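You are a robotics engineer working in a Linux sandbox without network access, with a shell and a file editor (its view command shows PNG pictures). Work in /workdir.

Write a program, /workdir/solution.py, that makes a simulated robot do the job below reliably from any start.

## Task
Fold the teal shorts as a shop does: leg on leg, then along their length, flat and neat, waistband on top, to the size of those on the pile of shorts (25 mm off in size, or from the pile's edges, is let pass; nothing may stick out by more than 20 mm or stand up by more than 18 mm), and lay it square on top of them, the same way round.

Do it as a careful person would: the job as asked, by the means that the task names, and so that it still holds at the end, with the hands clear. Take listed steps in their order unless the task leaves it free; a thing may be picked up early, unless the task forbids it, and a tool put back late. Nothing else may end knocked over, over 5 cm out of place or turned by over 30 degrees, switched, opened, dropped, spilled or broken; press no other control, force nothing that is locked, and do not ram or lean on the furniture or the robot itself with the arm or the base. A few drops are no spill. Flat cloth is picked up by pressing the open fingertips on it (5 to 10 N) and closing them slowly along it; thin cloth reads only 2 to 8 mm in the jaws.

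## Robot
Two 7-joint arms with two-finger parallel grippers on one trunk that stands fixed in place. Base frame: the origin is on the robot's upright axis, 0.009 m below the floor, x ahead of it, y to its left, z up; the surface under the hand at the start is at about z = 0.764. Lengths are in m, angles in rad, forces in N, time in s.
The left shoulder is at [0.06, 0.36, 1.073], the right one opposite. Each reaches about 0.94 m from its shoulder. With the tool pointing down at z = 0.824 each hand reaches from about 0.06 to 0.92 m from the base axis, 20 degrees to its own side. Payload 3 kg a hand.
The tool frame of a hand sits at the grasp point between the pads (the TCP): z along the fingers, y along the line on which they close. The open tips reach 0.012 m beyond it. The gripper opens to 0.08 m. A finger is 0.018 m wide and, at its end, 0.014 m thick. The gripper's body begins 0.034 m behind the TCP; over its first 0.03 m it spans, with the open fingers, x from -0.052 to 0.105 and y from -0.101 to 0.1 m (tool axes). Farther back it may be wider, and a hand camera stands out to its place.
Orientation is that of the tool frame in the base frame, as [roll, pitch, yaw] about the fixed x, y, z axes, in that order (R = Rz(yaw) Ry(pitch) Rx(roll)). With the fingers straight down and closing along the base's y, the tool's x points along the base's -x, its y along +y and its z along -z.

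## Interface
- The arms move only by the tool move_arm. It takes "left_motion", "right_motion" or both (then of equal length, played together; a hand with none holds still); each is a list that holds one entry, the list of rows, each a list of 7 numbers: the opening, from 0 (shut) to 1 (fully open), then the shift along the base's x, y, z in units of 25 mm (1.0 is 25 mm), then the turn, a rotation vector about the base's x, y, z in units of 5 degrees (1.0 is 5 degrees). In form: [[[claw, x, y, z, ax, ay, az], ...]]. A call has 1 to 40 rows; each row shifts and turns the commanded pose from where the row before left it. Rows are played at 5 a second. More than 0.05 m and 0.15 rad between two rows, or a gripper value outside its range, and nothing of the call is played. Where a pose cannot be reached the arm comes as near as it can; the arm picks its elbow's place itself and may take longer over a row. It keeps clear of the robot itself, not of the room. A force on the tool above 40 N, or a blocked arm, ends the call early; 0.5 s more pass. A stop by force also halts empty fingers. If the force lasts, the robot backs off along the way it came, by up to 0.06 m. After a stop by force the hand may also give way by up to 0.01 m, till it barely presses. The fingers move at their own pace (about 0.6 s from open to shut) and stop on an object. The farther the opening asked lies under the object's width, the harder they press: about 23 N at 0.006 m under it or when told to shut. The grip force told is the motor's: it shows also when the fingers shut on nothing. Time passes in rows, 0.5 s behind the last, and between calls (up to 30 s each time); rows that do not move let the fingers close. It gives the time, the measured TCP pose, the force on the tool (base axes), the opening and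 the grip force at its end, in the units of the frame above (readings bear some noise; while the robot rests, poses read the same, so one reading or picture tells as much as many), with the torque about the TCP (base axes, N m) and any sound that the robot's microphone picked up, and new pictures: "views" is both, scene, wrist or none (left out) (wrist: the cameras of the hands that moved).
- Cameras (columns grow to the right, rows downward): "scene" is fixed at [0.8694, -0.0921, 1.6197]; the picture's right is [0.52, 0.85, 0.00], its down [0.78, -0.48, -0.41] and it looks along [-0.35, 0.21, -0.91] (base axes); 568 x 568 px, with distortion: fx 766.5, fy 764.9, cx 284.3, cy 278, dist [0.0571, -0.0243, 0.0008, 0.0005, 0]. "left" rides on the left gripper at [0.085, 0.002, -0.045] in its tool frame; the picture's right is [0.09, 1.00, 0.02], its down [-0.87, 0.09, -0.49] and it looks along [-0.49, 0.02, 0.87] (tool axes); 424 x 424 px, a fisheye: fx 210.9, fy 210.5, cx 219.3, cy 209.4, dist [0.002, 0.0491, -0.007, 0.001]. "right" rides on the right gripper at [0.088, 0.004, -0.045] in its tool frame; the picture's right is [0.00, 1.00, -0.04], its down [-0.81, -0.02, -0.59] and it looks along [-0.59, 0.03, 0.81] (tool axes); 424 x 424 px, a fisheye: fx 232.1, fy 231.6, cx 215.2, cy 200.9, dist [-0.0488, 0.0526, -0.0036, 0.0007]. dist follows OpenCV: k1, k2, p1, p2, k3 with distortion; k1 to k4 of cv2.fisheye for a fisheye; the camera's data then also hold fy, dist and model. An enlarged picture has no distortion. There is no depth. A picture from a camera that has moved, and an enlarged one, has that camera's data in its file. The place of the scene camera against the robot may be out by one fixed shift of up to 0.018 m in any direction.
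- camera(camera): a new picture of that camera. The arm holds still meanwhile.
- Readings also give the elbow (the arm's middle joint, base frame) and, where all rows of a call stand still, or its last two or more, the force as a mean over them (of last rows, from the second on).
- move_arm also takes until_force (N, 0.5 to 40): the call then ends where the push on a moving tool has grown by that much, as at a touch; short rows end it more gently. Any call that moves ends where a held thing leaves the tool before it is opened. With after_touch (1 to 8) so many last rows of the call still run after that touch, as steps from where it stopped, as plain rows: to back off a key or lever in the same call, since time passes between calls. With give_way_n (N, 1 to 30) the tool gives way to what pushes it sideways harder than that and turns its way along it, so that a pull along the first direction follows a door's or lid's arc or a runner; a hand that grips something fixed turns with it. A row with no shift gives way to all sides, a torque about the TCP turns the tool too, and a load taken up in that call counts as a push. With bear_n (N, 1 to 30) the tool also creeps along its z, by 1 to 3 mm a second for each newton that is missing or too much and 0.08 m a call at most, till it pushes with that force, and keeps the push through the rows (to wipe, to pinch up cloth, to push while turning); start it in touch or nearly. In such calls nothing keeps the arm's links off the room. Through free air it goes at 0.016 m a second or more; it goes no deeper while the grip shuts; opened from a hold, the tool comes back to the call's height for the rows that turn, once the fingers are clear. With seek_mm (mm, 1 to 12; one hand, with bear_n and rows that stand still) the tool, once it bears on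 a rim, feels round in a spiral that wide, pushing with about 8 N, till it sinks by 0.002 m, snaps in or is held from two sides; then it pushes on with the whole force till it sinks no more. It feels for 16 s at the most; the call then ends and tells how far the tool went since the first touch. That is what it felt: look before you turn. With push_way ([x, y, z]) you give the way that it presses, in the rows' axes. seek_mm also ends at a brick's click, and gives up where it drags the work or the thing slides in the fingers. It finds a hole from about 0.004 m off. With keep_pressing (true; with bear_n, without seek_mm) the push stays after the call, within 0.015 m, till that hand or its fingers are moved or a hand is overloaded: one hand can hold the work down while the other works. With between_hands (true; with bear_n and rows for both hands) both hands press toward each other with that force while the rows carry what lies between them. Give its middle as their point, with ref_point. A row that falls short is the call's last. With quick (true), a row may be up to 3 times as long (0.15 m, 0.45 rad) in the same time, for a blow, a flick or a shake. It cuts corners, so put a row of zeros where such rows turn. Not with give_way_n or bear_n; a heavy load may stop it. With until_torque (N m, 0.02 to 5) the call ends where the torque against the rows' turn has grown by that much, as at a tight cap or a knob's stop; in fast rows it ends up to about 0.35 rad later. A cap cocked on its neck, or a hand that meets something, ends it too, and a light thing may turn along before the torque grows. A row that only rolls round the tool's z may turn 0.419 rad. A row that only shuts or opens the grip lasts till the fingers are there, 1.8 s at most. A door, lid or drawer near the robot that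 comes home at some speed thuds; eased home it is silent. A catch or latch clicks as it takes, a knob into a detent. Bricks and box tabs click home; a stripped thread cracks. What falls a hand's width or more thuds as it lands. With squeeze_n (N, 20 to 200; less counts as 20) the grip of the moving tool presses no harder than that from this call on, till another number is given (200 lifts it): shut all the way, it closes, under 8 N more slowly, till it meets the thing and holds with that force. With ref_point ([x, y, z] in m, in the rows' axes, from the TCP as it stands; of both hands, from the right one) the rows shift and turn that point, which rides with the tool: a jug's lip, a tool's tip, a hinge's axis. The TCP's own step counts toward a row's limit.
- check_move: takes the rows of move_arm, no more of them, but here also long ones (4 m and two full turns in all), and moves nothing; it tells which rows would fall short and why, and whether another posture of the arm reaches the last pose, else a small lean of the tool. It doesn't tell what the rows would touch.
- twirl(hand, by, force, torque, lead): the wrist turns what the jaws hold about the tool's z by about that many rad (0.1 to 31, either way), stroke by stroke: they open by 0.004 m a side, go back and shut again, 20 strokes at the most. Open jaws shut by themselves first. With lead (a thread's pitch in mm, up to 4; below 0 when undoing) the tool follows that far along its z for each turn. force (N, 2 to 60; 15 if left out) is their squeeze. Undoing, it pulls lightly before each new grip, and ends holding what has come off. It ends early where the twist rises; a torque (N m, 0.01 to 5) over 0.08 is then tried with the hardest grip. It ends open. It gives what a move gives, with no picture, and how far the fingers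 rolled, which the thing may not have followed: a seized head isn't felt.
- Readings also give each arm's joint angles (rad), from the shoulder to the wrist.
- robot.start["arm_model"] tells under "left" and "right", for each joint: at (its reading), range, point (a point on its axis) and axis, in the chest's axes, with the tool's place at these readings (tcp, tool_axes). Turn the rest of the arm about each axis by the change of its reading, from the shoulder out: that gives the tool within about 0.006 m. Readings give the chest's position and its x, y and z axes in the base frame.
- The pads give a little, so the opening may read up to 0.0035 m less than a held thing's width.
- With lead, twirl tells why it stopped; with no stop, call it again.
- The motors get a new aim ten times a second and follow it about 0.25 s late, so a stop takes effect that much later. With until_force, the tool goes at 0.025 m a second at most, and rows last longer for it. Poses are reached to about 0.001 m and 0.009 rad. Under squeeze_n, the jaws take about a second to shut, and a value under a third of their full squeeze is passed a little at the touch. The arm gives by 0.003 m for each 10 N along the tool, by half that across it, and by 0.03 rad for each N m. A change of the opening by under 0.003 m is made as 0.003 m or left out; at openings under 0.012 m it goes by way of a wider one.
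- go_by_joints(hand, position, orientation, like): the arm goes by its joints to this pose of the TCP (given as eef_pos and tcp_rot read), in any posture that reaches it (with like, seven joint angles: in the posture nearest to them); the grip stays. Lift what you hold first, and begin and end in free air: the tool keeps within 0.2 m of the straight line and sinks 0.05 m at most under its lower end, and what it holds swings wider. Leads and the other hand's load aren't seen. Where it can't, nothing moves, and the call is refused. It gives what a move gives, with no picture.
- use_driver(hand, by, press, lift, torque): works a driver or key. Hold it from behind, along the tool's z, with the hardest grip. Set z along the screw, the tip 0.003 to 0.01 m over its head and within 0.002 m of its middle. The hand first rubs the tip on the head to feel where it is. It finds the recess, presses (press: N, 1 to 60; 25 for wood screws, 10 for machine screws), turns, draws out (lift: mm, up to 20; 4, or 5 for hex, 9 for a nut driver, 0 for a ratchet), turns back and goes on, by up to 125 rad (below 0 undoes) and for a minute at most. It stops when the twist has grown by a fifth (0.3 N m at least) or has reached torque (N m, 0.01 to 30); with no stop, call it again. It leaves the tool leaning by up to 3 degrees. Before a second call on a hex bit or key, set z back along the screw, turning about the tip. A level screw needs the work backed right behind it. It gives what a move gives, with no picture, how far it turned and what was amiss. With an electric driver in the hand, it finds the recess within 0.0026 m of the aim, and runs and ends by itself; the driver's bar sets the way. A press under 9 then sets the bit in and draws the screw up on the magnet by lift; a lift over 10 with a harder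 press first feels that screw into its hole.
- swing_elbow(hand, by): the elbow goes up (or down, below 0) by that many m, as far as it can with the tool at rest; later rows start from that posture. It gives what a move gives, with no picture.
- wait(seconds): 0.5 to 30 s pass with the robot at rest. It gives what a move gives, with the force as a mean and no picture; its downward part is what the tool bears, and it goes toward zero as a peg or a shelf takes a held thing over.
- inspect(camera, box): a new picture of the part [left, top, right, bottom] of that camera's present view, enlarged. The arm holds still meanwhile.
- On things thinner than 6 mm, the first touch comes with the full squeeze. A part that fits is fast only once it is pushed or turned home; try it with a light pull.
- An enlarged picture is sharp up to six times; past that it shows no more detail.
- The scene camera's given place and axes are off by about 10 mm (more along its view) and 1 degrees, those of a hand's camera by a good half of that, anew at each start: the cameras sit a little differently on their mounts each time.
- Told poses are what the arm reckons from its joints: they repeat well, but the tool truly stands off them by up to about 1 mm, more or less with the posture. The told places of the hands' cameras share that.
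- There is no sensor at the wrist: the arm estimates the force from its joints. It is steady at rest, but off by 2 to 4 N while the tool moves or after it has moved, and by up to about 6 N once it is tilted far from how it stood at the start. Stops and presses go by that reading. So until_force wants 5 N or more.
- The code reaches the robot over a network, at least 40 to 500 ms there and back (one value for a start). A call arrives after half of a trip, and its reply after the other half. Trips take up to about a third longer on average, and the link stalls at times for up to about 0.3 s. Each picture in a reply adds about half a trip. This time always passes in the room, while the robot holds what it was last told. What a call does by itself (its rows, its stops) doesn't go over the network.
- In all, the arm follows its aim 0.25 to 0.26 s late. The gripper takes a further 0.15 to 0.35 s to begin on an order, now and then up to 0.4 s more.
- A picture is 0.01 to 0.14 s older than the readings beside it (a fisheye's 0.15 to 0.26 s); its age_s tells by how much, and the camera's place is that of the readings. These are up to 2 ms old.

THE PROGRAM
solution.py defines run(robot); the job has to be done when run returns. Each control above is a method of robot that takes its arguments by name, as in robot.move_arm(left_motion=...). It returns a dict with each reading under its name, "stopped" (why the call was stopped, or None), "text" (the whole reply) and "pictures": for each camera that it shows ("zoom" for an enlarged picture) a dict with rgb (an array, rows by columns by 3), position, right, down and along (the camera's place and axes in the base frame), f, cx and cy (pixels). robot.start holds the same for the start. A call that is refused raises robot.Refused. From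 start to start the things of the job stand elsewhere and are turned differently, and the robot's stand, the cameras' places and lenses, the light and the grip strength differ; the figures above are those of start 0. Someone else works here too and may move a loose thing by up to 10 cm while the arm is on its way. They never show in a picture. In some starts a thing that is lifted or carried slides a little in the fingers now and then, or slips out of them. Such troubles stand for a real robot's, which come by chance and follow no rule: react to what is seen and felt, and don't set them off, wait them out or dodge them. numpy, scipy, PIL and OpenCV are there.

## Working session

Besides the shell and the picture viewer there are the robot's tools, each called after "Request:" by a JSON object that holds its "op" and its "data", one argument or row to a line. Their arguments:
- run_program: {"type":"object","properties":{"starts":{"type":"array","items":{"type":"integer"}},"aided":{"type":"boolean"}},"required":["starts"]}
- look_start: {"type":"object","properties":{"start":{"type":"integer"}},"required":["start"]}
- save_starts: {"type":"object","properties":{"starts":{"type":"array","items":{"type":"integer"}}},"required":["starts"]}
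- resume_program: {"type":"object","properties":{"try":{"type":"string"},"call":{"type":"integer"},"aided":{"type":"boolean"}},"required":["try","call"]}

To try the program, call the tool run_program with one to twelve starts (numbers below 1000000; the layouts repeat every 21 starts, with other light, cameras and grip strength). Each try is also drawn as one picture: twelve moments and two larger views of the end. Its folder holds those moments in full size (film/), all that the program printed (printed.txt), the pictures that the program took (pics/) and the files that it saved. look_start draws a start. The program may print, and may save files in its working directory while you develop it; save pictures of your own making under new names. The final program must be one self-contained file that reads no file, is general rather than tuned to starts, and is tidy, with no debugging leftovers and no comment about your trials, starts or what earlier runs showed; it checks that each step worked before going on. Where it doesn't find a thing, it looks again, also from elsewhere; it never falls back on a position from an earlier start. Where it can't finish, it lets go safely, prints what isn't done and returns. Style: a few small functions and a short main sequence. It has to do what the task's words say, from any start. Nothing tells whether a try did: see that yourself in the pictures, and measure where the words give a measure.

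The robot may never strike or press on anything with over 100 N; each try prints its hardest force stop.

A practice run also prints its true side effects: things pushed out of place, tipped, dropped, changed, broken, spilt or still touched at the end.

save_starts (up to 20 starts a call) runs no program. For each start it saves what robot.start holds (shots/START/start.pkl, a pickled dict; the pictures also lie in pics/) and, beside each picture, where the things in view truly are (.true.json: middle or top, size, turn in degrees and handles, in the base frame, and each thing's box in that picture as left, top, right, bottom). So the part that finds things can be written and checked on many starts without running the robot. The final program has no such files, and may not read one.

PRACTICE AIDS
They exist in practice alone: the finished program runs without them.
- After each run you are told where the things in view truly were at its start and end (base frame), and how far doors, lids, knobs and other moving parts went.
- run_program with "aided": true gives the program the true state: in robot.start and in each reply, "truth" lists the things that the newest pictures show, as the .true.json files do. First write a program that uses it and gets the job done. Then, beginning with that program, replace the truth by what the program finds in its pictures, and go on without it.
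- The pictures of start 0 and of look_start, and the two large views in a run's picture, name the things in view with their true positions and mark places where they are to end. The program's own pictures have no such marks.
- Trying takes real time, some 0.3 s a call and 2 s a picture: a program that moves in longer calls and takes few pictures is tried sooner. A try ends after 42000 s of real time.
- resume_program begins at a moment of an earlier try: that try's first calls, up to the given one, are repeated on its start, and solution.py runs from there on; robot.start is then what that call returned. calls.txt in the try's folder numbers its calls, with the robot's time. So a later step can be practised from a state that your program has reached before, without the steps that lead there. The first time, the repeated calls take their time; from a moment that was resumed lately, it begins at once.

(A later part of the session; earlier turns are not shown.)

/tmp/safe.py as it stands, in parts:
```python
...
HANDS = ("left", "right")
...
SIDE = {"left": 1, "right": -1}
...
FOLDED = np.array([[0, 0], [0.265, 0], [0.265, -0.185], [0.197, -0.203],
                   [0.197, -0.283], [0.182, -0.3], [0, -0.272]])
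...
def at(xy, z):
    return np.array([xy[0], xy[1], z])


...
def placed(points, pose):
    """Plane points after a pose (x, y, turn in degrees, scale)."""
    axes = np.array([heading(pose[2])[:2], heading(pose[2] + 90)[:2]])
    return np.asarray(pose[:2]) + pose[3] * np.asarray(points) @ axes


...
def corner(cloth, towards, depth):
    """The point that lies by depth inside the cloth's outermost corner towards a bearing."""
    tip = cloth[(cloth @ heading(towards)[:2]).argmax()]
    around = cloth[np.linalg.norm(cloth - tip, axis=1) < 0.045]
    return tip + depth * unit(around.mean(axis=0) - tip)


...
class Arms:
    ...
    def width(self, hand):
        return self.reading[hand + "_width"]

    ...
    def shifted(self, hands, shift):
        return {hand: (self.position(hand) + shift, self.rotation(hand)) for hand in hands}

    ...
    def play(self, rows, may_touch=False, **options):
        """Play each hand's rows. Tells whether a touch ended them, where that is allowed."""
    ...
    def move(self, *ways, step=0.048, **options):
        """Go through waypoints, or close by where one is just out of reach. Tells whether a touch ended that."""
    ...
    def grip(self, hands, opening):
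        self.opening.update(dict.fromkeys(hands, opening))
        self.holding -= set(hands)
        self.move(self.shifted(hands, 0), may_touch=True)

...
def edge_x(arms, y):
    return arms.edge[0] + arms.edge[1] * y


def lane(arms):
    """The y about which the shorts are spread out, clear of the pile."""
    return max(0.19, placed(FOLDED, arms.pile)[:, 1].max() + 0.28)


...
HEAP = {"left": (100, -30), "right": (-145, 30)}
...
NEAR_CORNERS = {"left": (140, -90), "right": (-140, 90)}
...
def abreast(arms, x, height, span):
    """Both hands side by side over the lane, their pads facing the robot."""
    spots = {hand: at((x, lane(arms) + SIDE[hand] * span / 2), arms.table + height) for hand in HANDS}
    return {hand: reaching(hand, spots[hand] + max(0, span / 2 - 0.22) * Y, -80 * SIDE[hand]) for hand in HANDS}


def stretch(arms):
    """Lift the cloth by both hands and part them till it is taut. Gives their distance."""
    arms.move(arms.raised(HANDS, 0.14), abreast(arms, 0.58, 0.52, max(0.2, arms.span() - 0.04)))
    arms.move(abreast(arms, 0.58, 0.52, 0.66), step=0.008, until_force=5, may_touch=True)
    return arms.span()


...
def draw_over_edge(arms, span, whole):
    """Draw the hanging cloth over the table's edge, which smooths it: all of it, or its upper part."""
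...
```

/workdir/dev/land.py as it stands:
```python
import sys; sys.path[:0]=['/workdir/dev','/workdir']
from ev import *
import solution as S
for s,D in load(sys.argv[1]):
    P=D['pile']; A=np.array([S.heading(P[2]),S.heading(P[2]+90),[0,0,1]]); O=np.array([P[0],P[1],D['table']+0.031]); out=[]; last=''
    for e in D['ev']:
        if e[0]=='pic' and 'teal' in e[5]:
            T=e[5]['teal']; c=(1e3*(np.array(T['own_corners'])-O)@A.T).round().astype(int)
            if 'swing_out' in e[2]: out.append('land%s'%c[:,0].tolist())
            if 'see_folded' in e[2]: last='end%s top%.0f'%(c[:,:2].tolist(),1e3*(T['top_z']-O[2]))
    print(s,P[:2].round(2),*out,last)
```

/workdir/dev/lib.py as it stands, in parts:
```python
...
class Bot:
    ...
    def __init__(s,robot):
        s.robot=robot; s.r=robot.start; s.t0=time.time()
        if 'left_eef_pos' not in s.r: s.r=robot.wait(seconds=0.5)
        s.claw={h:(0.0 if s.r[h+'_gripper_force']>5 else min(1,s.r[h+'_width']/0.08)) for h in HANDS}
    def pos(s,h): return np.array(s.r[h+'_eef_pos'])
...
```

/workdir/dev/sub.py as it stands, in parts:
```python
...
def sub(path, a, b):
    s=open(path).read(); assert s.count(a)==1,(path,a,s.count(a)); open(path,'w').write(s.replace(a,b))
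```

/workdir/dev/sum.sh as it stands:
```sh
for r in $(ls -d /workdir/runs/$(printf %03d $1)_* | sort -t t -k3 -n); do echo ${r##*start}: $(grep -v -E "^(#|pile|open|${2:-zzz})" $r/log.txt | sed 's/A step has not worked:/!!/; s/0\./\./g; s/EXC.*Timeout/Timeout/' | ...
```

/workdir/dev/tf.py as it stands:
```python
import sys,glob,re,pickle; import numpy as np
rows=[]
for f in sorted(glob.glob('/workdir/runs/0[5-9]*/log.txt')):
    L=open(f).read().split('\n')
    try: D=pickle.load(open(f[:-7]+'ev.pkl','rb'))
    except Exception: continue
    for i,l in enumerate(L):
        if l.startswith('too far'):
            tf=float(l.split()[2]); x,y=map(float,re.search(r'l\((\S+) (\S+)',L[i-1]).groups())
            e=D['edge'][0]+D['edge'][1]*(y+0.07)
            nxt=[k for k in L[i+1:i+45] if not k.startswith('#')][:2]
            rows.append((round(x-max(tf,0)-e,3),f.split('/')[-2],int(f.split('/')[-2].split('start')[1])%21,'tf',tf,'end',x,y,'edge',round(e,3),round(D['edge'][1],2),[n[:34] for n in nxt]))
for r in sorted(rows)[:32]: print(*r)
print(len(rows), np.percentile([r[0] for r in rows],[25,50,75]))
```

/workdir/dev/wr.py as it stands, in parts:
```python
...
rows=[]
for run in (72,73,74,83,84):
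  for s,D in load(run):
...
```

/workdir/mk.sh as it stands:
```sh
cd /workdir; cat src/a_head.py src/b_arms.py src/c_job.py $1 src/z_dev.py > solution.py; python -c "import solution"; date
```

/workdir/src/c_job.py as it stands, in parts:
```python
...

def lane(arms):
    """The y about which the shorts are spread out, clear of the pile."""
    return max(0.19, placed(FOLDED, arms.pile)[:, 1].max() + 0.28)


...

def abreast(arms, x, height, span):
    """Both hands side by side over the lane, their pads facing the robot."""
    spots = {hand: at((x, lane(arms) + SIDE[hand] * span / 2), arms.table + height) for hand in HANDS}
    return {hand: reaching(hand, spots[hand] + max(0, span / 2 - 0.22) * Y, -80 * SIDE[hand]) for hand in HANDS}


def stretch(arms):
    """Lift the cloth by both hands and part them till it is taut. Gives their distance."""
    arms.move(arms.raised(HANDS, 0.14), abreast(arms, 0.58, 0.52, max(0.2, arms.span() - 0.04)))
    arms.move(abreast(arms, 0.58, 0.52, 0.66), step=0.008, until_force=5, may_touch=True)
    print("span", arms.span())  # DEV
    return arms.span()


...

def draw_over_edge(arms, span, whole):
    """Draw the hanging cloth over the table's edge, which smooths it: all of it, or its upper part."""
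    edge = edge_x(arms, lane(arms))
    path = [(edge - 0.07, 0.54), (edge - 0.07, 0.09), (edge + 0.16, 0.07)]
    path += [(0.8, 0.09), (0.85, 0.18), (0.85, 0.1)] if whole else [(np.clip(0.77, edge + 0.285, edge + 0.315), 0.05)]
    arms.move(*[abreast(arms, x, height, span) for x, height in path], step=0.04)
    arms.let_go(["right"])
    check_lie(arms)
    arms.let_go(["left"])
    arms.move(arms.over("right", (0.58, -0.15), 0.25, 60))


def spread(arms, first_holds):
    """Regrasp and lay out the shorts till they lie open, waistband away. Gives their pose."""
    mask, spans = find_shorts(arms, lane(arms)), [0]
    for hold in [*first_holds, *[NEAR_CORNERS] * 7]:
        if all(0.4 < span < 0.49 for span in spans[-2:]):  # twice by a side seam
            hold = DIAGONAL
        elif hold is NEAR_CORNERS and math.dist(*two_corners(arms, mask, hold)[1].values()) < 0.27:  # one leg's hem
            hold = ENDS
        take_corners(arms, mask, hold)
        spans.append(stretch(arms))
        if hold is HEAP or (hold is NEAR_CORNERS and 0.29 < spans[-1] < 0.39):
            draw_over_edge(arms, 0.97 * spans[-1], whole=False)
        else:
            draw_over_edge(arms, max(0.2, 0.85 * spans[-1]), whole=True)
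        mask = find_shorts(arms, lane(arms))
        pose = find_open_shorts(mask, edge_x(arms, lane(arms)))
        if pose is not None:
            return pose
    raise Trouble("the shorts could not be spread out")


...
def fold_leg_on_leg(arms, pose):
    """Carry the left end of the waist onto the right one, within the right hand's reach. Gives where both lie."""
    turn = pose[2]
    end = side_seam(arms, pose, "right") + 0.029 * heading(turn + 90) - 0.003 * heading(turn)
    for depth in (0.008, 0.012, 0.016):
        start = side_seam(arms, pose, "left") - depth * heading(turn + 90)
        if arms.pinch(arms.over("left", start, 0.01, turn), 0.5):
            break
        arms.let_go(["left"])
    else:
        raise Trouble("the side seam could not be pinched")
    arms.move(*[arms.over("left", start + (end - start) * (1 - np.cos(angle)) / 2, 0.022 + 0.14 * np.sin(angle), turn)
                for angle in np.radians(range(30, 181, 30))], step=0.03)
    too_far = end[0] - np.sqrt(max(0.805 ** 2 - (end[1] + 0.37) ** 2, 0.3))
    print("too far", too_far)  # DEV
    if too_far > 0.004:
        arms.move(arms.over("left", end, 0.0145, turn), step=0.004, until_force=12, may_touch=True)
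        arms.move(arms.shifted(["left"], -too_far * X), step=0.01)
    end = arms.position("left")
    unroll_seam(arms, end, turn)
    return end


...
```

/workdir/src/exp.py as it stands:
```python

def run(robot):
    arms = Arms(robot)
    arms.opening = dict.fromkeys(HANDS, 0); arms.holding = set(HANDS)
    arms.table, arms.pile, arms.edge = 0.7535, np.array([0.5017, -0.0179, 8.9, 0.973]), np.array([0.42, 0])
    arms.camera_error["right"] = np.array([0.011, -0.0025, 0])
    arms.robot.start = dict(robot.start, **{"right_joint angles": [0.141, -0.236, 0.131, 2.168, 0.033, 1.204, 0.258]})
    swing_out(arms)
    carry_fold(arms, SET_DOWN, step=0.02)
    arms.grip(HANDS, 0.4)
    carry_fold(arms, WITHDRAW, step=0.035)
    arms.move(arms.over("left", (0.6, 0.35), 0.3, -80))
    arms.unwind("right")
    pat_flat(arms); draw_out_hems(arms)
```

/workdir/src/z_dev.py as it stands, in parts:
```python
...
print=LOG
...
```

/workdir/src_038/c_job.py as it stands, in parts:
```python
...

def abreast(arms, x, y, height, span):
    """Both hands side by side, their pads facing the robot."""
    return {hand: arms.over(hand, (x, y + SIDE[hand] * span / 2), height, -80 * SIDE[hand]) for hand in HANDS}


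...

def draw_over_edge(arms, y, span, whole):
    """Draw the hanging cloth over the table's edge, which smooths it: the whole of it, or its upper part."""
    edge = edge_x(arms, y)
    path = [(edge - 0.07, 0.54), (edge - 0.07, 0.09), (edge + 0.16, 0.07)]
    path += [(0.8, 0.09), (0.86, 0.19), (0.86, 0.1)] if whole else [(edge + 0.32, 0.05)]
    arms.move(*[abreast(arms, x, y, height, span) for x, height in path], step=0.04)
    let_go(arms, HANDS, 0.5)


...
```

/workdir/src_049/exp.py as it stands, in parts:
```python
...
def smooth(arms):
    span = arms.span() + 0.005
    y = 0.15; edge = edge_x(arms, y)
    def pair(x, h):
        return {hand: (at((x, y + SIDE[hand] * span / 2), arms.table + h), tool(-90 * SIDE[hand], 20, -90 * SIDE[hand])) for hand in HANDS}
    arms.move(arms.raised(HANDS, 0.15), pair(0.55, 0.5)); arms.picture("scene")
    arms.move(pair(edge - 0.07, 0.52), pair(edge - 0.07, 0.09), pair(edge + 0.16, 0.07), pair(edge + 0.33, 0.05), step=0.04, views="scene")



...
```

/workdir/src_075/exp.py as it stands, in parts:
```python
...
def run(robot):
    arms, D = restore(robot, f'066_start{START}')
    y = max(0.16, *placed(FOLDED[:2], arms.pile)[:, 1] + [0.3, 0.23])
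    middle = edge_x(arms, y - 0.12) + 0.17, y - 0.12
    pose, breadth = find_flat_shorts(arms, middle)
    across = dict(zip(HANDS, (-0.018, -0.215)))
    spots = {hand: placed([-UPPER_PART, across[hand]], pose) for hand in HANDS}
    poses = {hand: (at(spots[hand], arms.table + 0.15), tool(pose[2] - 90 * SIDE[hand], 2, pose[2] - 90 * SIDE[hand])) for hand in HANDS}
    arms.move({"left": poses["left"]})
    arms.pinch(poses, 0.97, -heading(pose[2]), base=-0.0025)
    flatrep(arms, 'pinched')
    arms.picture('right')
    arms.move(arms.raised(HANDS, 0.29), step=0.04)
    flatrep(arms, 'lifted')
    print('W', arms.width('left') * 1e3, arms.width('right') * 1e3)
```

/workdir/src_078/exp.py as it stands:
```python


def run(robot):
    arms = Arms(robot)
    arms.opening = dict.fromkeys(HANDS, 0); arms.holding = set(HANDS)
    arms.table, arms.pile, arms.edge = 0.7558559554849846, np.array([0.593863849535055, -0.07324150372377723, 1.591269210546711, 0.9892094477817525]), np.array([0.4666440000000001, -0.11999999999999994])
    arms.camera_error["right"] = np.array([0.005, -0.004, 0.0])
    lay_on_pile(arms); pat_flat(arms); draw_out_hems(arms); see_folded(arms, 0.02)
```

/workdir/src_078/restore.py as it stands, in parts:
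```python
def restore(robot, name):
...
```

```bash
cd /workdir && PYTHONPATH=dev python - <<'E'
from sub import *
sub(C,'''def lane(arms):
    """The y about which the shorts are spread out, clear of the pile."""
    return max(0.19, placed(FOLDED, arms.pile)[:, 1].max() + 0.28)
''','''def lane(arms, room=(0.28, 0.28), least=0.19):
    """The y about which the shorts are laid out, with some room to the pile's near and its far corner."""
    return max(least, *placed(FOLDED[:2], arms.pile)[:, 1] + room)
''')
sub(C,'''    y = max(0.16, *placed(FOLDED[:2], arms.pile)[:, 1] + [0.3, 0.23])
''','''    y = lane(arms, (0.3, 0.23), 0.16)
''')
sub(C,'''def abreast(arms, x, height, span):
    """Both hands side by side over the lane, their pads facing the robot."""
    spots = {hand: at((x, lane(arms) + SIDE[hand] * span / 2), arms.table + height) for hand in HANDS}
''','''def abreast(arms, x, y, height, span):
    """Both hands on either side of a point, their pads facing the robot."""
    spots = {hand: at((x, y + SIDE[hand] * span / 2), arms.table + height) for hand in HANDS}
''')
sub(C,'abreast(arms, 0.58, 0.52, max(0.2','abreast(arms, 0.58, lane(arms), 0.52, max(0.2')
sub(C,'abreast(arms, 0.58, 0.52, 0.66)','abreast(arms, 0.58, lane(arms), 0.52, 0.66)')
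sub(C,'def draw_over_edge(arms, span, whole):','def draw_over_edge(arms, y, span, whole):')
sub(C,'''    edge = edge_x(arms, lane(arms))
    path = [(edge - 0.07, 0.54)''','''    edge = edge_x(arms, y)
    path = [(edge - 0.07, 0.54)''')
sub(C,'abreast(arms, x, height, span) for x','abreast(arms, x, y, height, span) for x')
sub(C,'''        if hold is HEAP or (hold is NEAR_CORNERS and 0.29 < spans[-1] < 0.39):
            draw_over_edge(arms, 0.97 * spans[-1], whole=False)
        else:
            draw_over_edge(arms, max(0.2, 0.85 * spans[-1]), whole=True)
''','''        if hold is HEAP:
            draw_over_edge(arms, lane(arms), 0.97 * spans[-1], whole=False)
        elif hold is NEAR_CORNERS and 0.29 < spans[-1] < 0.39:  # the waistband
            draw_over_edge(arms, lane(arms, (0.265, 0.23)), 0.97 * spans[-1], whole=False)
        else:
            draw_over_edge(arms, lane(arms), max(0.2, 0.85 * spans[-1]), whole=True)
''')
sub(C,'''    too_far = end[0] - np.sqrt(max(0.805 ** 2 - (end[1] + 0.37) ** 2, 0.3))
''','''    in_reach, safe_on_table = np.sqrt(max(0.805 ** 2 - (end[1] + 0.37) ** 2, 0)), edge_x(arms, end[1] + 0.07) + 0.19
    too_far = end[0] - max(in_reach, safe_on_table)
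''')
E
cat src/restore.py > src/exp.py; cat >> src/exp.py <<'E'

def run(robot):
    arms, D = restore(robot, '084_start160')
    def rep(t): print('G', t, *[(round(arms.width(h)*1e3,1), arms.reading[h+'_gripper_force']) for h in HANDS])
    rep('start')
    for n in (40,):
        arms.move(arms.shifted(HANDS, 0), arms.shifted(HANDS, 0), arms.shifted(HANDS, 0), squeeze_n=n); rep(n)
    arms.move(arms.shifted(HANDS, 0.015*Z), step=0.005); rep('up')
    stretch(arms); rep('taut')
    arms.move(arms.shifted(HANDS, 0), arms.shifted(HANDS, 0), squeeze_n=200); rep(200)
E
sh mk.sh src/exp.py
```

```text
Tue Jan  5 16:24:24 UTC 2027
```

Request:
{"op": "resume_program", "data": {
  "try": "084_start160",
  "call": 58,
  "aided": true
}}

```text
start 160: the program ran to its end; ended at 118 s after 4 calls; force stops 0; side effects: teal shorts is still touched; picture: runs/085_start160/film.png
truly, at the start (base frame, m): teal shorts middle [0.708, 0.164, 0.794], its own corners (two of the hem, then the upper outer ends) [[0.66, 0.205, 0.763], [0.677, 0.095, 0.763], [0.654, 0.079, 0.787], [0.618, 0.209, 0.766]], the middle of its top edge [0.697, 0.079, 0.807], 19% lying open; folded beige shorts middle [0.678, -0.238, 0.785]; folded blue shorts middle [0.673, -0.244, 0.77]
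truly, at the end (base frame, m): teal shorts middle [0.587, -0.072, 0.943], its own corners (two of the hem, then the upper outer ends) [[0.601, 0.081, 0.778], [0.582, -0.025, 1.267], [0.673, -0.051, 0.884], [0.583, -0.088, 0.763]], the middle of its top edge [0.601, -0.109, 0.794], 12% lying open
```

```bash
cd /workdir; cut -c1-220 runs/085*/log.txt
```

```text
G start (4.0, 6.0) (8.3, 23.0)
#1 9|106  l(0.632 0.444 0.777) F5 w4.0 r(0.666 -0.026 0.779) F6 w8.3  
G 40 (4.0, 6.0) (8.3, 23.3)
#2 19|107  l(0.631 0.444 0.791) F2 w3.9 r(0.665 -0.026 0.790) F2 w6.3  
G up (3.9, 5.4) (6.3, 18.6)
#3 42|110 stretch l(0.580 0.406 1.283) F1 w3.9 r(0.580 -0.026 1.282) F2 w5.6  
#4 107|118 stretch l(0.580 0.602 1.283) F2 w0.0 r(0.580 -0.028 1.282) F3 w5.5 stopped in row 26 (left hand): the held thing left the tool; the commanded pose is now the measured one 
EXC [('run', 1006), ('stretch', 569), ('move', 352), ('play', 338)] Trouble('the cloth slipped out of the fingers')
```

```bash
cd /workdir && cat src/restore.py > src/exp.py; cat >> src/exp.py <<'E'

def run(robot):
    arms, D = restore(robot, '084_start160')
    def rep(t): print('G', t, *[(round(arms.width(h)*1e3,1), arms.reading[h+'_gripper_force']) for h in HANDS])
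    rows = [[w, 0, 0, 0, 0, 0, 0] for w in [*np.linspace(0.55, 0.16, 7)[1:].tolist(), 0]]
    arms.play(dict.fromkeys(HANDS, rows), may_touch=True, squeeze_n=30); rep('shut')
    arms.grip(HANDS, 0); rep('grip')
    arms.move(arms.shifted(HANDS, 0.015*Z), step=0.005); rep('up')
    stretch(arms); rep('taut')
E
sh mk.sh src/exp.py
```

```text
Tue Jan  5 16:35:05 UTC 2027
```

Request:
{"op": "resume_program", "data": {
  "try": "084_start160",
  "call": 56,
  "aided": true
}}

```text
start 160: the program ran to its end; ended at 118 s after 5 calls; force stops 0; side effects: teal shorts is still touched; picture: runs/086_start160/film.png
truly, at the start (base frame, m): teal shorts middle [0.708, 0.164, 0.794], its own corners (two of the hem, then the upper outer ends) [[0.66, 0.205, 0.763], [0.677, 0.095, 0.763], [0.654, 0.079, 0.787], [0.618, 0.209, 0.766]], the middle of its top edge [0.697, 0.079, 0.807], 19% lying open; folded beige shorts middle [0.678, -0.238, 0.785]; folded blue shorts middle [0.673, -0.244, 0.77]
truly, at the end (base frame, m): teal shorts middle [0.592, -0.075, 0.947], its own corners (two of the hem, then the upper outer ends) [[0.55, 0.082, 0.78], [0.582, -0.024, 1.266], [0.591, -0.184, 0.924], [0.592, -0.048, 0.767]], the middle of its top edge [0.541, -0.116, 0.8], 14% lying open
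```

```bash
cd /workdir; cut -c1-220 runs/086*/log.txt
```

```text
#1 82|104  l(0.632 0.444 0.777) F3 w3.9 r(0.666 -0.026 0.779) F5 w8.1  
G shut (3.9, 6.4) (8.1, 13.7)
#2 92|105 grip l(0.632 0.444 0.777) F3 w3.9 r(0.666 -0.026 0.779) F5 w8.1  
G grip (3.9, 6.0) (8.1, 13.9)
#3 108|107  l(0.632 0.444 0.791) F1 w3.9 r(0.665 -0.027 0.791) F2 w6.0  
G up (3.9, 5.9) (6.0, 9.2)
#4 138|109 stretch l(0.579 0.406 1.282) F2 w3.9 r(0.579 -0.026 1.282) F3 w5.0  
#5 210|118 stretch l(0.579 0.605 1.282) F1 w0.0 r(0.580 -0.029 1.281) F3 w5.0 stopped in row 25 (left hand): the held thing left the tool; the commanded pose is now the measured one 
span 0.634
G taut (0.0, 19.7) (5.0, 25.1)
```

```bash
cd /workdir && sh mk.sh
```

```text
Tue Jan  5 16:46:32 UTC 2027
```

Request:
{"op": "run_program", "data": {
  "starts": [136,137,141,146,148,162,163,167,199,206,193,227],
  "aided": true
}}

```text
start 136: the program ran to its end; ended at 443 s after 188 calls; force stops 0; side effects: none; picture: runs/087_start136/film.png
truly, at the start (base frame, m): teal shorts middle [0.73, 0.245, 0.782], its own corners (two of the hem, then the upper outer ends) [[0.678, 0.28, 0.751], [0.707, 0.172, 0.751], [0.686, 0.154, 0.776], [0.635, 0.279, 0.755]], the middle of its top edge [0.729, 0.159, 0.795], 19% lying open; folded beige shorts middle [0.738, -0.166, 0.773]; folded blue shorts middle [0.734, -0.173, 0.758]
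truly, at the end (base frame, m): teal shorts middle [0.724, -0.161, 0.789], its own corners (two of the hem, then the upper outer ends) [[0.831, -0.309, 0.783], [0.855, -0.287, 0.79], [0.868, -0.166, 0.786], [0.864, -0.197, 0.797]], the middle of its top edge [0.828, -0.01, 0.797], 31% lying open; folded beige shorts middle [0.736, -0.166, 0.772]; folded blue shorts middle [0.734, -0.173, 0.757]

start 137: the program ran to its end; ended at 481 s after 179 calls; force stops 0; side effects: none; picture: runs/087_start137/film.png
truly, at the start (base frame, m): teal shorts middle [0.717, 0.238, 0.796], its own corners (two of the hem, then the upper outer ends) [[0.668, 0.276, 0.765], [0.691, 0.167, 0.765], [0.669, 0.149, 0.79], [0.625, 0.278, 0.769]], the middle of its top edge [0.712, 0.152, 0.809], 19% lying open; folded beige shorts middle [0.716, -0.176, 0.787]; folded blue shorts middle [0.712, -0.183, 0.772]
truly, at the end (base frame, m): teal shorts middle [0.701, -0.167, 0.802], its own corners (two of the hem, then the upper outer ends) [[0.791, -0.319, 0.793], [0.816, -0.308, 0.799], [0.854, -0.193, 0.799], [0.84, -0.179, 0.808]], the middle of its top edge [0.817, -0.007, 0.801], 30% lying open; folded beige shorts middle [0.716, -0.176, 0.786]; folded blue shorts middle [0.712, -0.183, 0.771]

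start 141: the program ran to its end; ended at 458 s after 179 calls; force stops 0; side effects: none; picture: runs/087_start141/film.png
truly, at the start (base frame, m): teal shorts middle [0.735, 0.173, 0.785], its own corners (two of the hem, then the upper outer ends) [[0.682, 0.207, 0.754], [0.714, 0.1, 0.754], [0.693, 0.081, 0.779], [0.639, 0.205, 0.758]], the middle of its top edge [0.736, 0.087, 0.799], 19% lying open; folded beige shorts middle [0.762, -0.229, 0.776]; folded blue shorts middle [0.758, -0.236, 0.761]
truly, at the end (base frame, m): teal shorts middle [0.75, -0.221, 0.79], its own corners (two of the hem, then the upper outer ends) [[0.827, -0.364, 0.785], [0.857, -0.369, 0.786], [0.913, -0.245, 0.777], [0.904, -0.245, 0.795]], the middle of its top edge [0.876, -0.065, 0.783], 31% lying open; folded beige shorts middle [0.76, -0.23, 0.775]; folded blue shorts middle [0.758, -0.236, 0.76]

start 146: the program ran to its end; ended at 480 s after 179 calls; force stops 0; side effects: none; picture: runs/087_start146/film.png
truly, at the start (base frame, m): teal shorts middle [0.733, 0.234, 0.788], its own corners (two of the hem, then the upper outer ends) [[0.682, 0.27, 0.757], [0.709, 0.162, 0.757], [0.687, 0.144, 0.781], [0.639, 0.271, 0.76]], the middle of its top edge [0.73, 0.148, 0.801], 19% lying open; folded beige shorts middle [0.747, -0.194, 0.779]; folded blue shorts middle [0.743, -0.2, 0.763]
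truly, at the end (base frame, m): teal shorts middle [0.735, -0.184, 0.793], its own corners (two of the hem, then the upper outer ends) [[0.803, -0.359, 0.796], [0.838, -0.335, 0.793], [0.896, -0.193, 0.787], [0.882, -0.213, 0.792]], the middle of its top edge [0.859, -0.035, 0.791], 32% lying open; folded beige shorts middle [0.745, -0.194, 0.777]; folded blue shorts middle [0.743, -0.2, 0.763]

start 148: the program ran to its end; ended at 428 s after 177 calls; force stops 0; side effects: none; picture: runs/087_start148/film.png
truly, at the start (base frame, m): teal shorts middle [0.695, 0.125, 0.778], its own corners (two of the hem, then the upper outer ends) [[0.644, 0.16, 0.747], [0.673, 0.052, 0.747], [0.651, 0.033, 0.772], [0.601, 0.159, 0.751]], the middle of its top edge [0.694, 0.039, 0.791], 19% lying open; folded beige shorts middle [0.712, -0.297, 0.769]; folded blue shorts middle [0.708, -0.304, 0.754]
truly, at the end (base frame, m): teal shorts middle [0.7, -0.297, 0.784], its own corners (two of the hem, then the upper outer ends) [[0.819, -0.427, 0.772], [0.821, -0.43, 0.775], [0.846, -0.302, 0.781], [0.834, -0.31, 0.789]], the middle of its top edge [0.794, -0.137, 0.783], 30% lying open; folded beige shorts middle [0.71, -0.297, 0.767]; folded blue shorts middle [0.708, -0.303, 0.753]

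start 162: the program ran to its end; ended at 800 s after 353 calls; force stops 0; side effects: teal shorts is still touched; picture: runs/087_start162/film.png
truly, at the start (base frame, m): teal shorts middle [0.735, 0.173, 0.785], its own corners (two of the hem, then the upper outer ends) [[0.682, 0.207, 0.754], [0.714, 0.1, 0.754], [0.693, 0.081, 0.779], [0.639, 0.205, 0.758]], the middle of its top edge [0.736, 0.087, 0.799], 19% lying open; folded beige shorts middle [0.762, -0.229, 0.776]; folded blue shorts middle [0.758, -0.236, 0.761]
truly, at the end (base frame, m): teal shorts middle [0.681, 0.246, 0.774], its own corners (two of the hem, then the upper outer ends) [[0.585, 0.29, 0.755], [0.742, 0.317, 0.765], [0.681, -0.005, 0.771], [0.684, 0.279, 0.763]], the middle of its top edge [0.644, 0.129, 0.76], 25% lying open; folded beige shorts middle [0.762, -0.23, 0.776]; folded blue shorts middle [0.757, -0.236, 0.761]

start 163: the program ran to its end; ended at 400 s after 179 calls; force stops 0; side effects: none; picture: runs/087_start163/film.png
truly, at the start (base frame, m): teal shorts middle [0.738, 0.159, 0.779], its own corners (two of the hem, then the upper outer ends) [[0.689, 0.199, 0.748], [0.71, 0.089, 0.748], [0.687, 0.072, 0.773], [0.646, 0.201, 0.752]], the middle of its top edge [0.73, 0.074, 0.792], 19% lying open; folded beige shorts middle [0.726, -0.261, 0.77]; folded blue shorts middle [0.722, -0.268, 0.755]
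truly, at the end (base frame, m): teal shorts middle [0.714, -0.253, 0.785], its own corners (two of the hem, then the upper outer ends) [[0.785, -0.411, 0.778], [0.811, -0.407, 0.784], [0.878, -0.264, 0.772], [0.866, -0.267, 0.787]], the middle of its top edge [0.828, -0.083, 0.782], 31% lying open; folded beige shorts middle [0.724, -0.262, 0.769]; folded blue shorts middle [0.722, -0.268, 0.754]

start 167: the program ran to its end; ended at 427 s after 179 calls; force stops 0; side effects: none; picture: runs/087_start167/film.png
truly, at the start (base frame, m): teal shorts middle [0.733, 0.234, 0.788], its own corners (two of the hem, then the upper outer ends) [[0.682, 0.27, 0.757], [0.709, 0.162, 0.757], [0.687, 0.144, 0.781], [0.639, 0.271, 0.76]], the middle of its top edge [0.73, 0.148, 0.801], 19% lying open; folded beige shorts middle [0.747, -0.193, 0.779]; folded blue shorts middle [0.743, -0.2, 0.763]
truly, at the end (base frame, m): teal shorts middle [0.737, -0.18, 0.793], its own corners (two of the hem, then the upper outer ends) [[0.816, -0.34, 0.796], [0.828, -0.315, 0.798], [0.897, -0.186, 0.784], [0.888, -0.207, 0.795]], the middle of its top edge [0.858, -0.025, 0.802], 32% lying open; folded beige shorts middle [0.745, -0.193, 0.777]; folded blue shorts middle [0.742, -0.2, 0.763]

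start 199: the program ran to its end; ended at 670 s after 293 calls; force stops 0; side effects: teal shorts is still touched; picture: runs/087_start199/film.png
truly, at the start (base frame, m): teal shorts middle [0.73, 0.245, 0.782], its own corners (two of the hem, then the upper outer ends) [[0.678, 0.28, 0.751], [0.707, 0.172, 0.751], [0.686, 0.154, 0.776], [0.635, 0.279, 0.755]], the middle of its top edge [0.729, 0.159, 0.795], 19% lying open; folded beige shorts middle [0.738, -0.166, 0.773]; folded blue shorts middle [0.734, -0.173, 0.758]
truly, at the end (base frame, m): teal shorts middle [0.832, 0.291, 0.76], its own corners (two of the hem, then the upper outer ends) [[0.933, 0.034, 0.751], [0.894, 0.521, 0.756], [0.714, 0.505, 0.779], [0.65, 0.14, 0.784]], the middle of its top edge [0.649, 0.326, 0.763], 57% lying open; folded beige shorts middle [0.737, -0.165, 0.771]; folded blue shorts middle [0.734, -0.173, 0.757]

start 206: the program ran to its end; ended at 472 s after 179 calls; force stops 0; side effects: none; picture: runs/087_start206/film.png
truly, at the start (base frame, m): teal shorts middle [0.727, 0.288, 0.784], its own corners (two of the hem, then the upper outer ends) [[0.674, 0.322, 0.753], [0.706, 0.215, 0.753], [0.685, 0.196, 0.778], [0.631, 0.32, 0.757]], the middle of its top edge [0.728, 0.202, 0.797], 19% lying open; folded beige shorts middle [0.738, -0.134, 0.775]; folded blue shorts middle [0.733, -0.14, 0.76]
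truly, at the end (base frame, m): teal shorts middle [0.726, -0.13, 0.79], its own corners (two of the hem, then the upper outer ends) [[0.802, -0.279, 0.783], [0.815, -0.269, 0.8], [0.893, -0.132, 0.785], [0.876, -0.164, 0.786]], the middle of its top edge [0.852, 0.013, 0.791], 32% lying open; folded beige shorts middle [0.737, -0.134, 0.774]; folded blue shorts middle [0.733, -0.14, 0.759]

start 193: the program ran to its end; ended at 425 s after 179 calls; force stops 0; side effects: none; picture: runs/087_start193/film.png
truly, at the start (base frame, m): teal shorts middle [0.704, 0.277, 0.777], its own corners (two of the hem, then the upper outer ends) [[0.652, 0.312, 0.746], [0.682, 0.205, 0.747], [0.66, 0.186, 0.771], [0.609, 0.311, 0.75]], the middle of its top edge [0.703, 0.191, 0.791], 19% lying open; folded beige shorts middle [0.724, -0.132, 0.768]; folded blue shorts middle [0.72, -0.138, 0.753]
truly, at the end (base frame, m): teal shorts middle [0.711, -0.133, 0.783], its own corners (two of the hem, then the upper outer ends) [[0.786, -0.264, 0.776], [0.802, -0.292, 0.777], [0.875, -0.153, 0.778], [0.858, -0.16, 0.788]], the middle of its top edge [0.84, 0.016, 0.782], 31% lying open; folded beige shorts middle [0.723, -0.132, 0.767]; folded blue shorts middle [0.72, -0.138, 0.753]

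start 227: the program ran to its end; ended at 459 s after 179 calls; force stops 0; side effects: none; picture: runs/087_start227/film.png
truly, at the start (base frame, m): teal shorts middle [0.727, 0.288, 0.784], its own corners (two of the hem, then the upper outer ends) [[0.674, 0.322, 0.753], [0.706, 0.215, 0.753], [0.685, 0.196, 0.778], [0.631, 0.32, 0.757]], the middle of its top edge [0.728, 0.202, 0.797], 19% lying open; folded beige shorts middle [0.738, -0.134, 0.775]; folded blue shorts middle [0.733, -0.14, 0.76]
truly, at the end (base frame, m): teal shorts middle [0.725, -0.133, 0.79], its own corners (two of the hem, then the upper outer ends) [[0.817, -0.271, 0.781], [0.818, -0.263, 0.792], [0.877, -0.169, 0.786], [0.863, -0.174, 0.79]], the middle of its top edge [0.857, 0.003, 0.791], 30% lying open; folded beige shorts middle [0.736, -0.134, 0.774]; folded blue shorts middle [0.733, -0.14, 0.759]
```

```bash
cd /workdir; sh dev/sum.sh 87 "camera|on top|flat" | cut -c1-520; python dev/land.py 87; sed -i 's/0\[5-9\]\*/087*/' dev/tf.py; python dev/tf.py | cut -c1-70; sed -i 's/in (72,73,74,83,84)/in (87,)/' dev/wr.py; python dev/wr.py | head -16 | cut -c1-100
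```

```text
136: span .511 span .599 span .341 too far .052 waist .19 -11.842 swing 3.6 -12.141 R [-13, -3, -9, 8] R [-9, -1, -11, 8] R [-9, -3, -10, 6] The teal shorts lie folded on the pile, within 10 mm of its edges.
137: span .375 span .577 span .334 too far .042 waist .175 -12.848 swing 3.9 -13.541 R [-11, 11, -5, 4] R [-8, 7, -8, 1] R [-8, 7, -8, 1] The teal shorts lie folded on the pile, within 8 mm of its edges.
141: span .513 span .623 span .338 too far .015 waist .175 -11.889 swing 3.9 -.0 R [-8, 8, 3, 2] R [-5, 11, 2, 1] R [-5, 11, 2, 1] The teal shorts lie folded on the pile, within 11 mm of its edges.
146: span .517 span .66 span .351 too far .009 waist .182 -13.349 swing 4.0 -4.411 R [-11, 2, 2, 10] R [-9, -1, 2, 3] R [-9, -1, 2, 4] The teal shorts lie folded on the pile, within 9 mm of its edges.
148: span .514 span .659 span .342 too far -.003 waist .188 -9.162 swing 3.4 -.0 R [-3, 4, -15, 2] R [-3, 5, -15, -5] R [-3, 4, -15, -5] The teal shorts lie folded on the pile, within 15 mm of its edges.
162: span .539 span .53 span .329 too far .015 waist .172 -12.095 !! a leg slipped out of the fingers span .581 !! the shorts lie out of reach TimeoutError()
163: span .502 span .622 span .349 too far .017 waist .177 -1.739 swing 3.1 -.0 R [-6, 7, 4, 9] R [-4, 2, 3, 5] R [-4, 2, 3, 6] The teal shorts lie folded on the pile, within 6 mm of its edges.
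167: span .505 span .659 span .345 too far .017 waist .183 -15.173 swing 3.5 -5.985 R [-3, 0, 9, 15] R [-2, -1, 6, 10] R [-3, -1, 6, 10] The teal shorts lie folded on the pile, within 10 mm of its edges.
193: span .517 span .659 span .343 too far .052 waist .178 -15.68 swing 3.4 -17.6 R [-8, -2, 7, 10] R [-9, -3, 6, -3] R [-9, -5, 6, -5] The teal shorts lie folded on the pile, within 9 mm of its edges.
199: span .506 span .659 span .348 too far .032 waist .157 -13.241 swing 3.3 -9.229 R [-2, 19, 24, 3] R [-4, 17, 21, 0] R [-4, 4, 21, -2] R [-4, 4, 21, -2] !! the shorts do not lie square on the pile span .491 !! the shorts have not unfurled span .532 TimeoutError()
206: span .48 span .548 span .337 too far .045 waist .188 -12.926 swing 3.8 -12.794 R [-6, -7, 10, 0] R [-4, -8, 9, -2] R [-5, -7, 9, -2] The teal shorts lie folded on the pile, within 9 mm of its edges.
227: span .494 span .659 span .343 too far .028 waist .185 -9.31 swing 3.5 -13.533 R [-9, 6, 3, 7] R [-9, 5, 1, -5] R [-9, 5, 0, -5] The teal shorts lie folded on the pile, within 9 mm of its edges.
136 [ 0.59 -0.05] land[220, 265, 302, 305] end[[198, -299], [225, -282], [259, -165], [249, -195]] top26
137 [ 0.57 -0.06] land[203, 246, 300, 299] end[[177, -293], [204, -286], [260, -179], [249, -163]] top29
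141 [ 0.62 -0.12] land[195, 226, 310, 311] end[[169, -278], [198, -288], [272, -174], [263, -173]] top28
146 [ 0.6  -0.08] land[186, 223, 306, 292] end[[154, -305], [192, -287], [273, -156], [256, -174]] top20
148 [ 0.55 -0.19] land[220, 242, 292, 291] end[[200, -294], [201, -297], [257, -179], [243, -184]] top27
162 [ 0.62 -0.12] 
163 [ 0.58 -0.15] land[193, 223, 312, 309] end[[160, -295], [186, -296], [276, -166], [264, -167]] top25
167 [ 0.6  -0.07] land[210, 237, 311, 303] end[[174, -295], [189, -272], [277, -155], [265, -174]] top24
193 [ 0.58 -0.01] land[193, 216, 317, 311] end[[173, -278], [186, -308], [275, -178], [257, -183]] top27
199 [ 0.59 -0.06] land[224, 223, 337, 307] end[[189, -266], [170, -268], [294, -138], [260, -179]] top23
206 [ 0.6  -0.02] land[200, 228, 319, 299] end[[170, -281], [184, -272], [276, -144], [255, -174]] top31
227 [ 0.6  -0.02] land[206, 223, 297, 293] end[[182, -279], [184, -271], [256, -186], [241, -189]] top25
0.19 087_start206 17 tf 0.045 end 0.728 0.085 edge 0.493 -0.11 ['waist
0.191 087_start227 17 tf 0.028 end 0.719 0.084 edge 0.5 -0.14 ['waist 
0.192 087_start199 10 tf 0.032 end 0.717 0.053 edge 0.493 -0.1 ['waist
0.195 087_start136 10 tf 0.052 end 0.739 0.051 edge 0.492 -0.08 ['wais
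0.197 087_start193 4 tf 0.052 end 0.716 0.083 edge 0.467 -0.08 ['waist
0.201 087_start162 15 tf 0.015 end 0.711 0.035 edge 0.495 -0.13 ['wais
0.206 087_start141 15 tf 0.015 end 0.718 0.024 edge 0.497 -0.11 ['wais
0.209 087_start167 20 tf 0.017 end 0.719 0.025 edge 0.493 -0.06 ['wais
0.21 087_start137 11 tf 0.042 end 0.722 0.062 edge 0.47 -0.02 ['waist 
0.211 087_start146 20 tf 0.009 end 0.715 0.02 edge 0.495 -0.08 ['waist
0.214 087_start163 16 tf 0.017 end 0.72 0.023 edge 0.489 -0.03 ['waist
0.249 087_start148 1 tf -0.003 end 0.701 0.02 edge 0.452 -0.09 ['waist
12 [0.19425 0.2035  0.21025]
-16 227 17 q4 1.05 cam [110.0, -29.0] 33 F 5 w 7.3 turn -10
-27 141 15 q4 1.15 cam [108.0, 20.0] 33 F 6 w 8.6 turn -13
-30 199 10 q4 1.17 cam [123.0, -40.0] 34 F 7 w 8.6 turn -14
-35 162 15 q4 1.21 cam [102.0, 31.0] 32 F 2 w 9.0 turn -13
-37 163 16 q4 1.23 cam [144.0, 38.0] 34 F 8 w 7.4 turn -11
-38 206 17 q4 1.23 cam [81.0, -29.0] 32 F 5 w 5.6 turn -13
-38 148 1 q4 1.23 cam [177.0, 62.0] 33 F 5 w 5.4 turn -10
-44 146 20 q4 1.28 cam [105.0, -28.0] 32 F 7 w 7.2 turn -14
-46 193 4 q4 1.29 cam [92.0, -57.0] 33 F 5 w 8.3 turn -16
-47 136 10 q4 1.3 cam [104.0, -53.0] 31 F 4 w 7.5 turn -13
-48 167 20 q4 1.31 cam [96.0, -36.0] 32 F 5 w 8.4 turn -16
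-61 137 11 q4 1.39 cam [110.0, -39.0] 32 F 4 w 7.3 turn -14
turn, near ones [-14, -16, -13, -16, -14, -10, -13, -11, -13, -14, -13, -10]
cam across min [-57.0, -53.0, -40.0, -39.0, -36.0, -29.0, -29.0, -28.0]
[(32, -1), (33, -1), (33, 0), (32, 0), (32, 0), (32, 0), (33, 1), (32, 1), (32, 1), (32, 2), (32, 1)
```

```bash
cd /workdir && sh fin.sh && mkdir -p src_088 && cp src/a_head.py src/b_arms.py src/c_job.py solution.py src_088/ && grep -n -E "DEV|open\(|pickle|print\(" solution.py
```

```text
947 solution.py
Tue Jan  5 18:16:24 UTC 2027
930:    print("Not done: the teal shorts do not lie neatly folded on the pile.")
943:            print(f"The teal shorts lie folded on the pile, within {1000 * abs(off).max():.0f} mm of its edges.")
946:            print("A step has not worked:", trouble)
```

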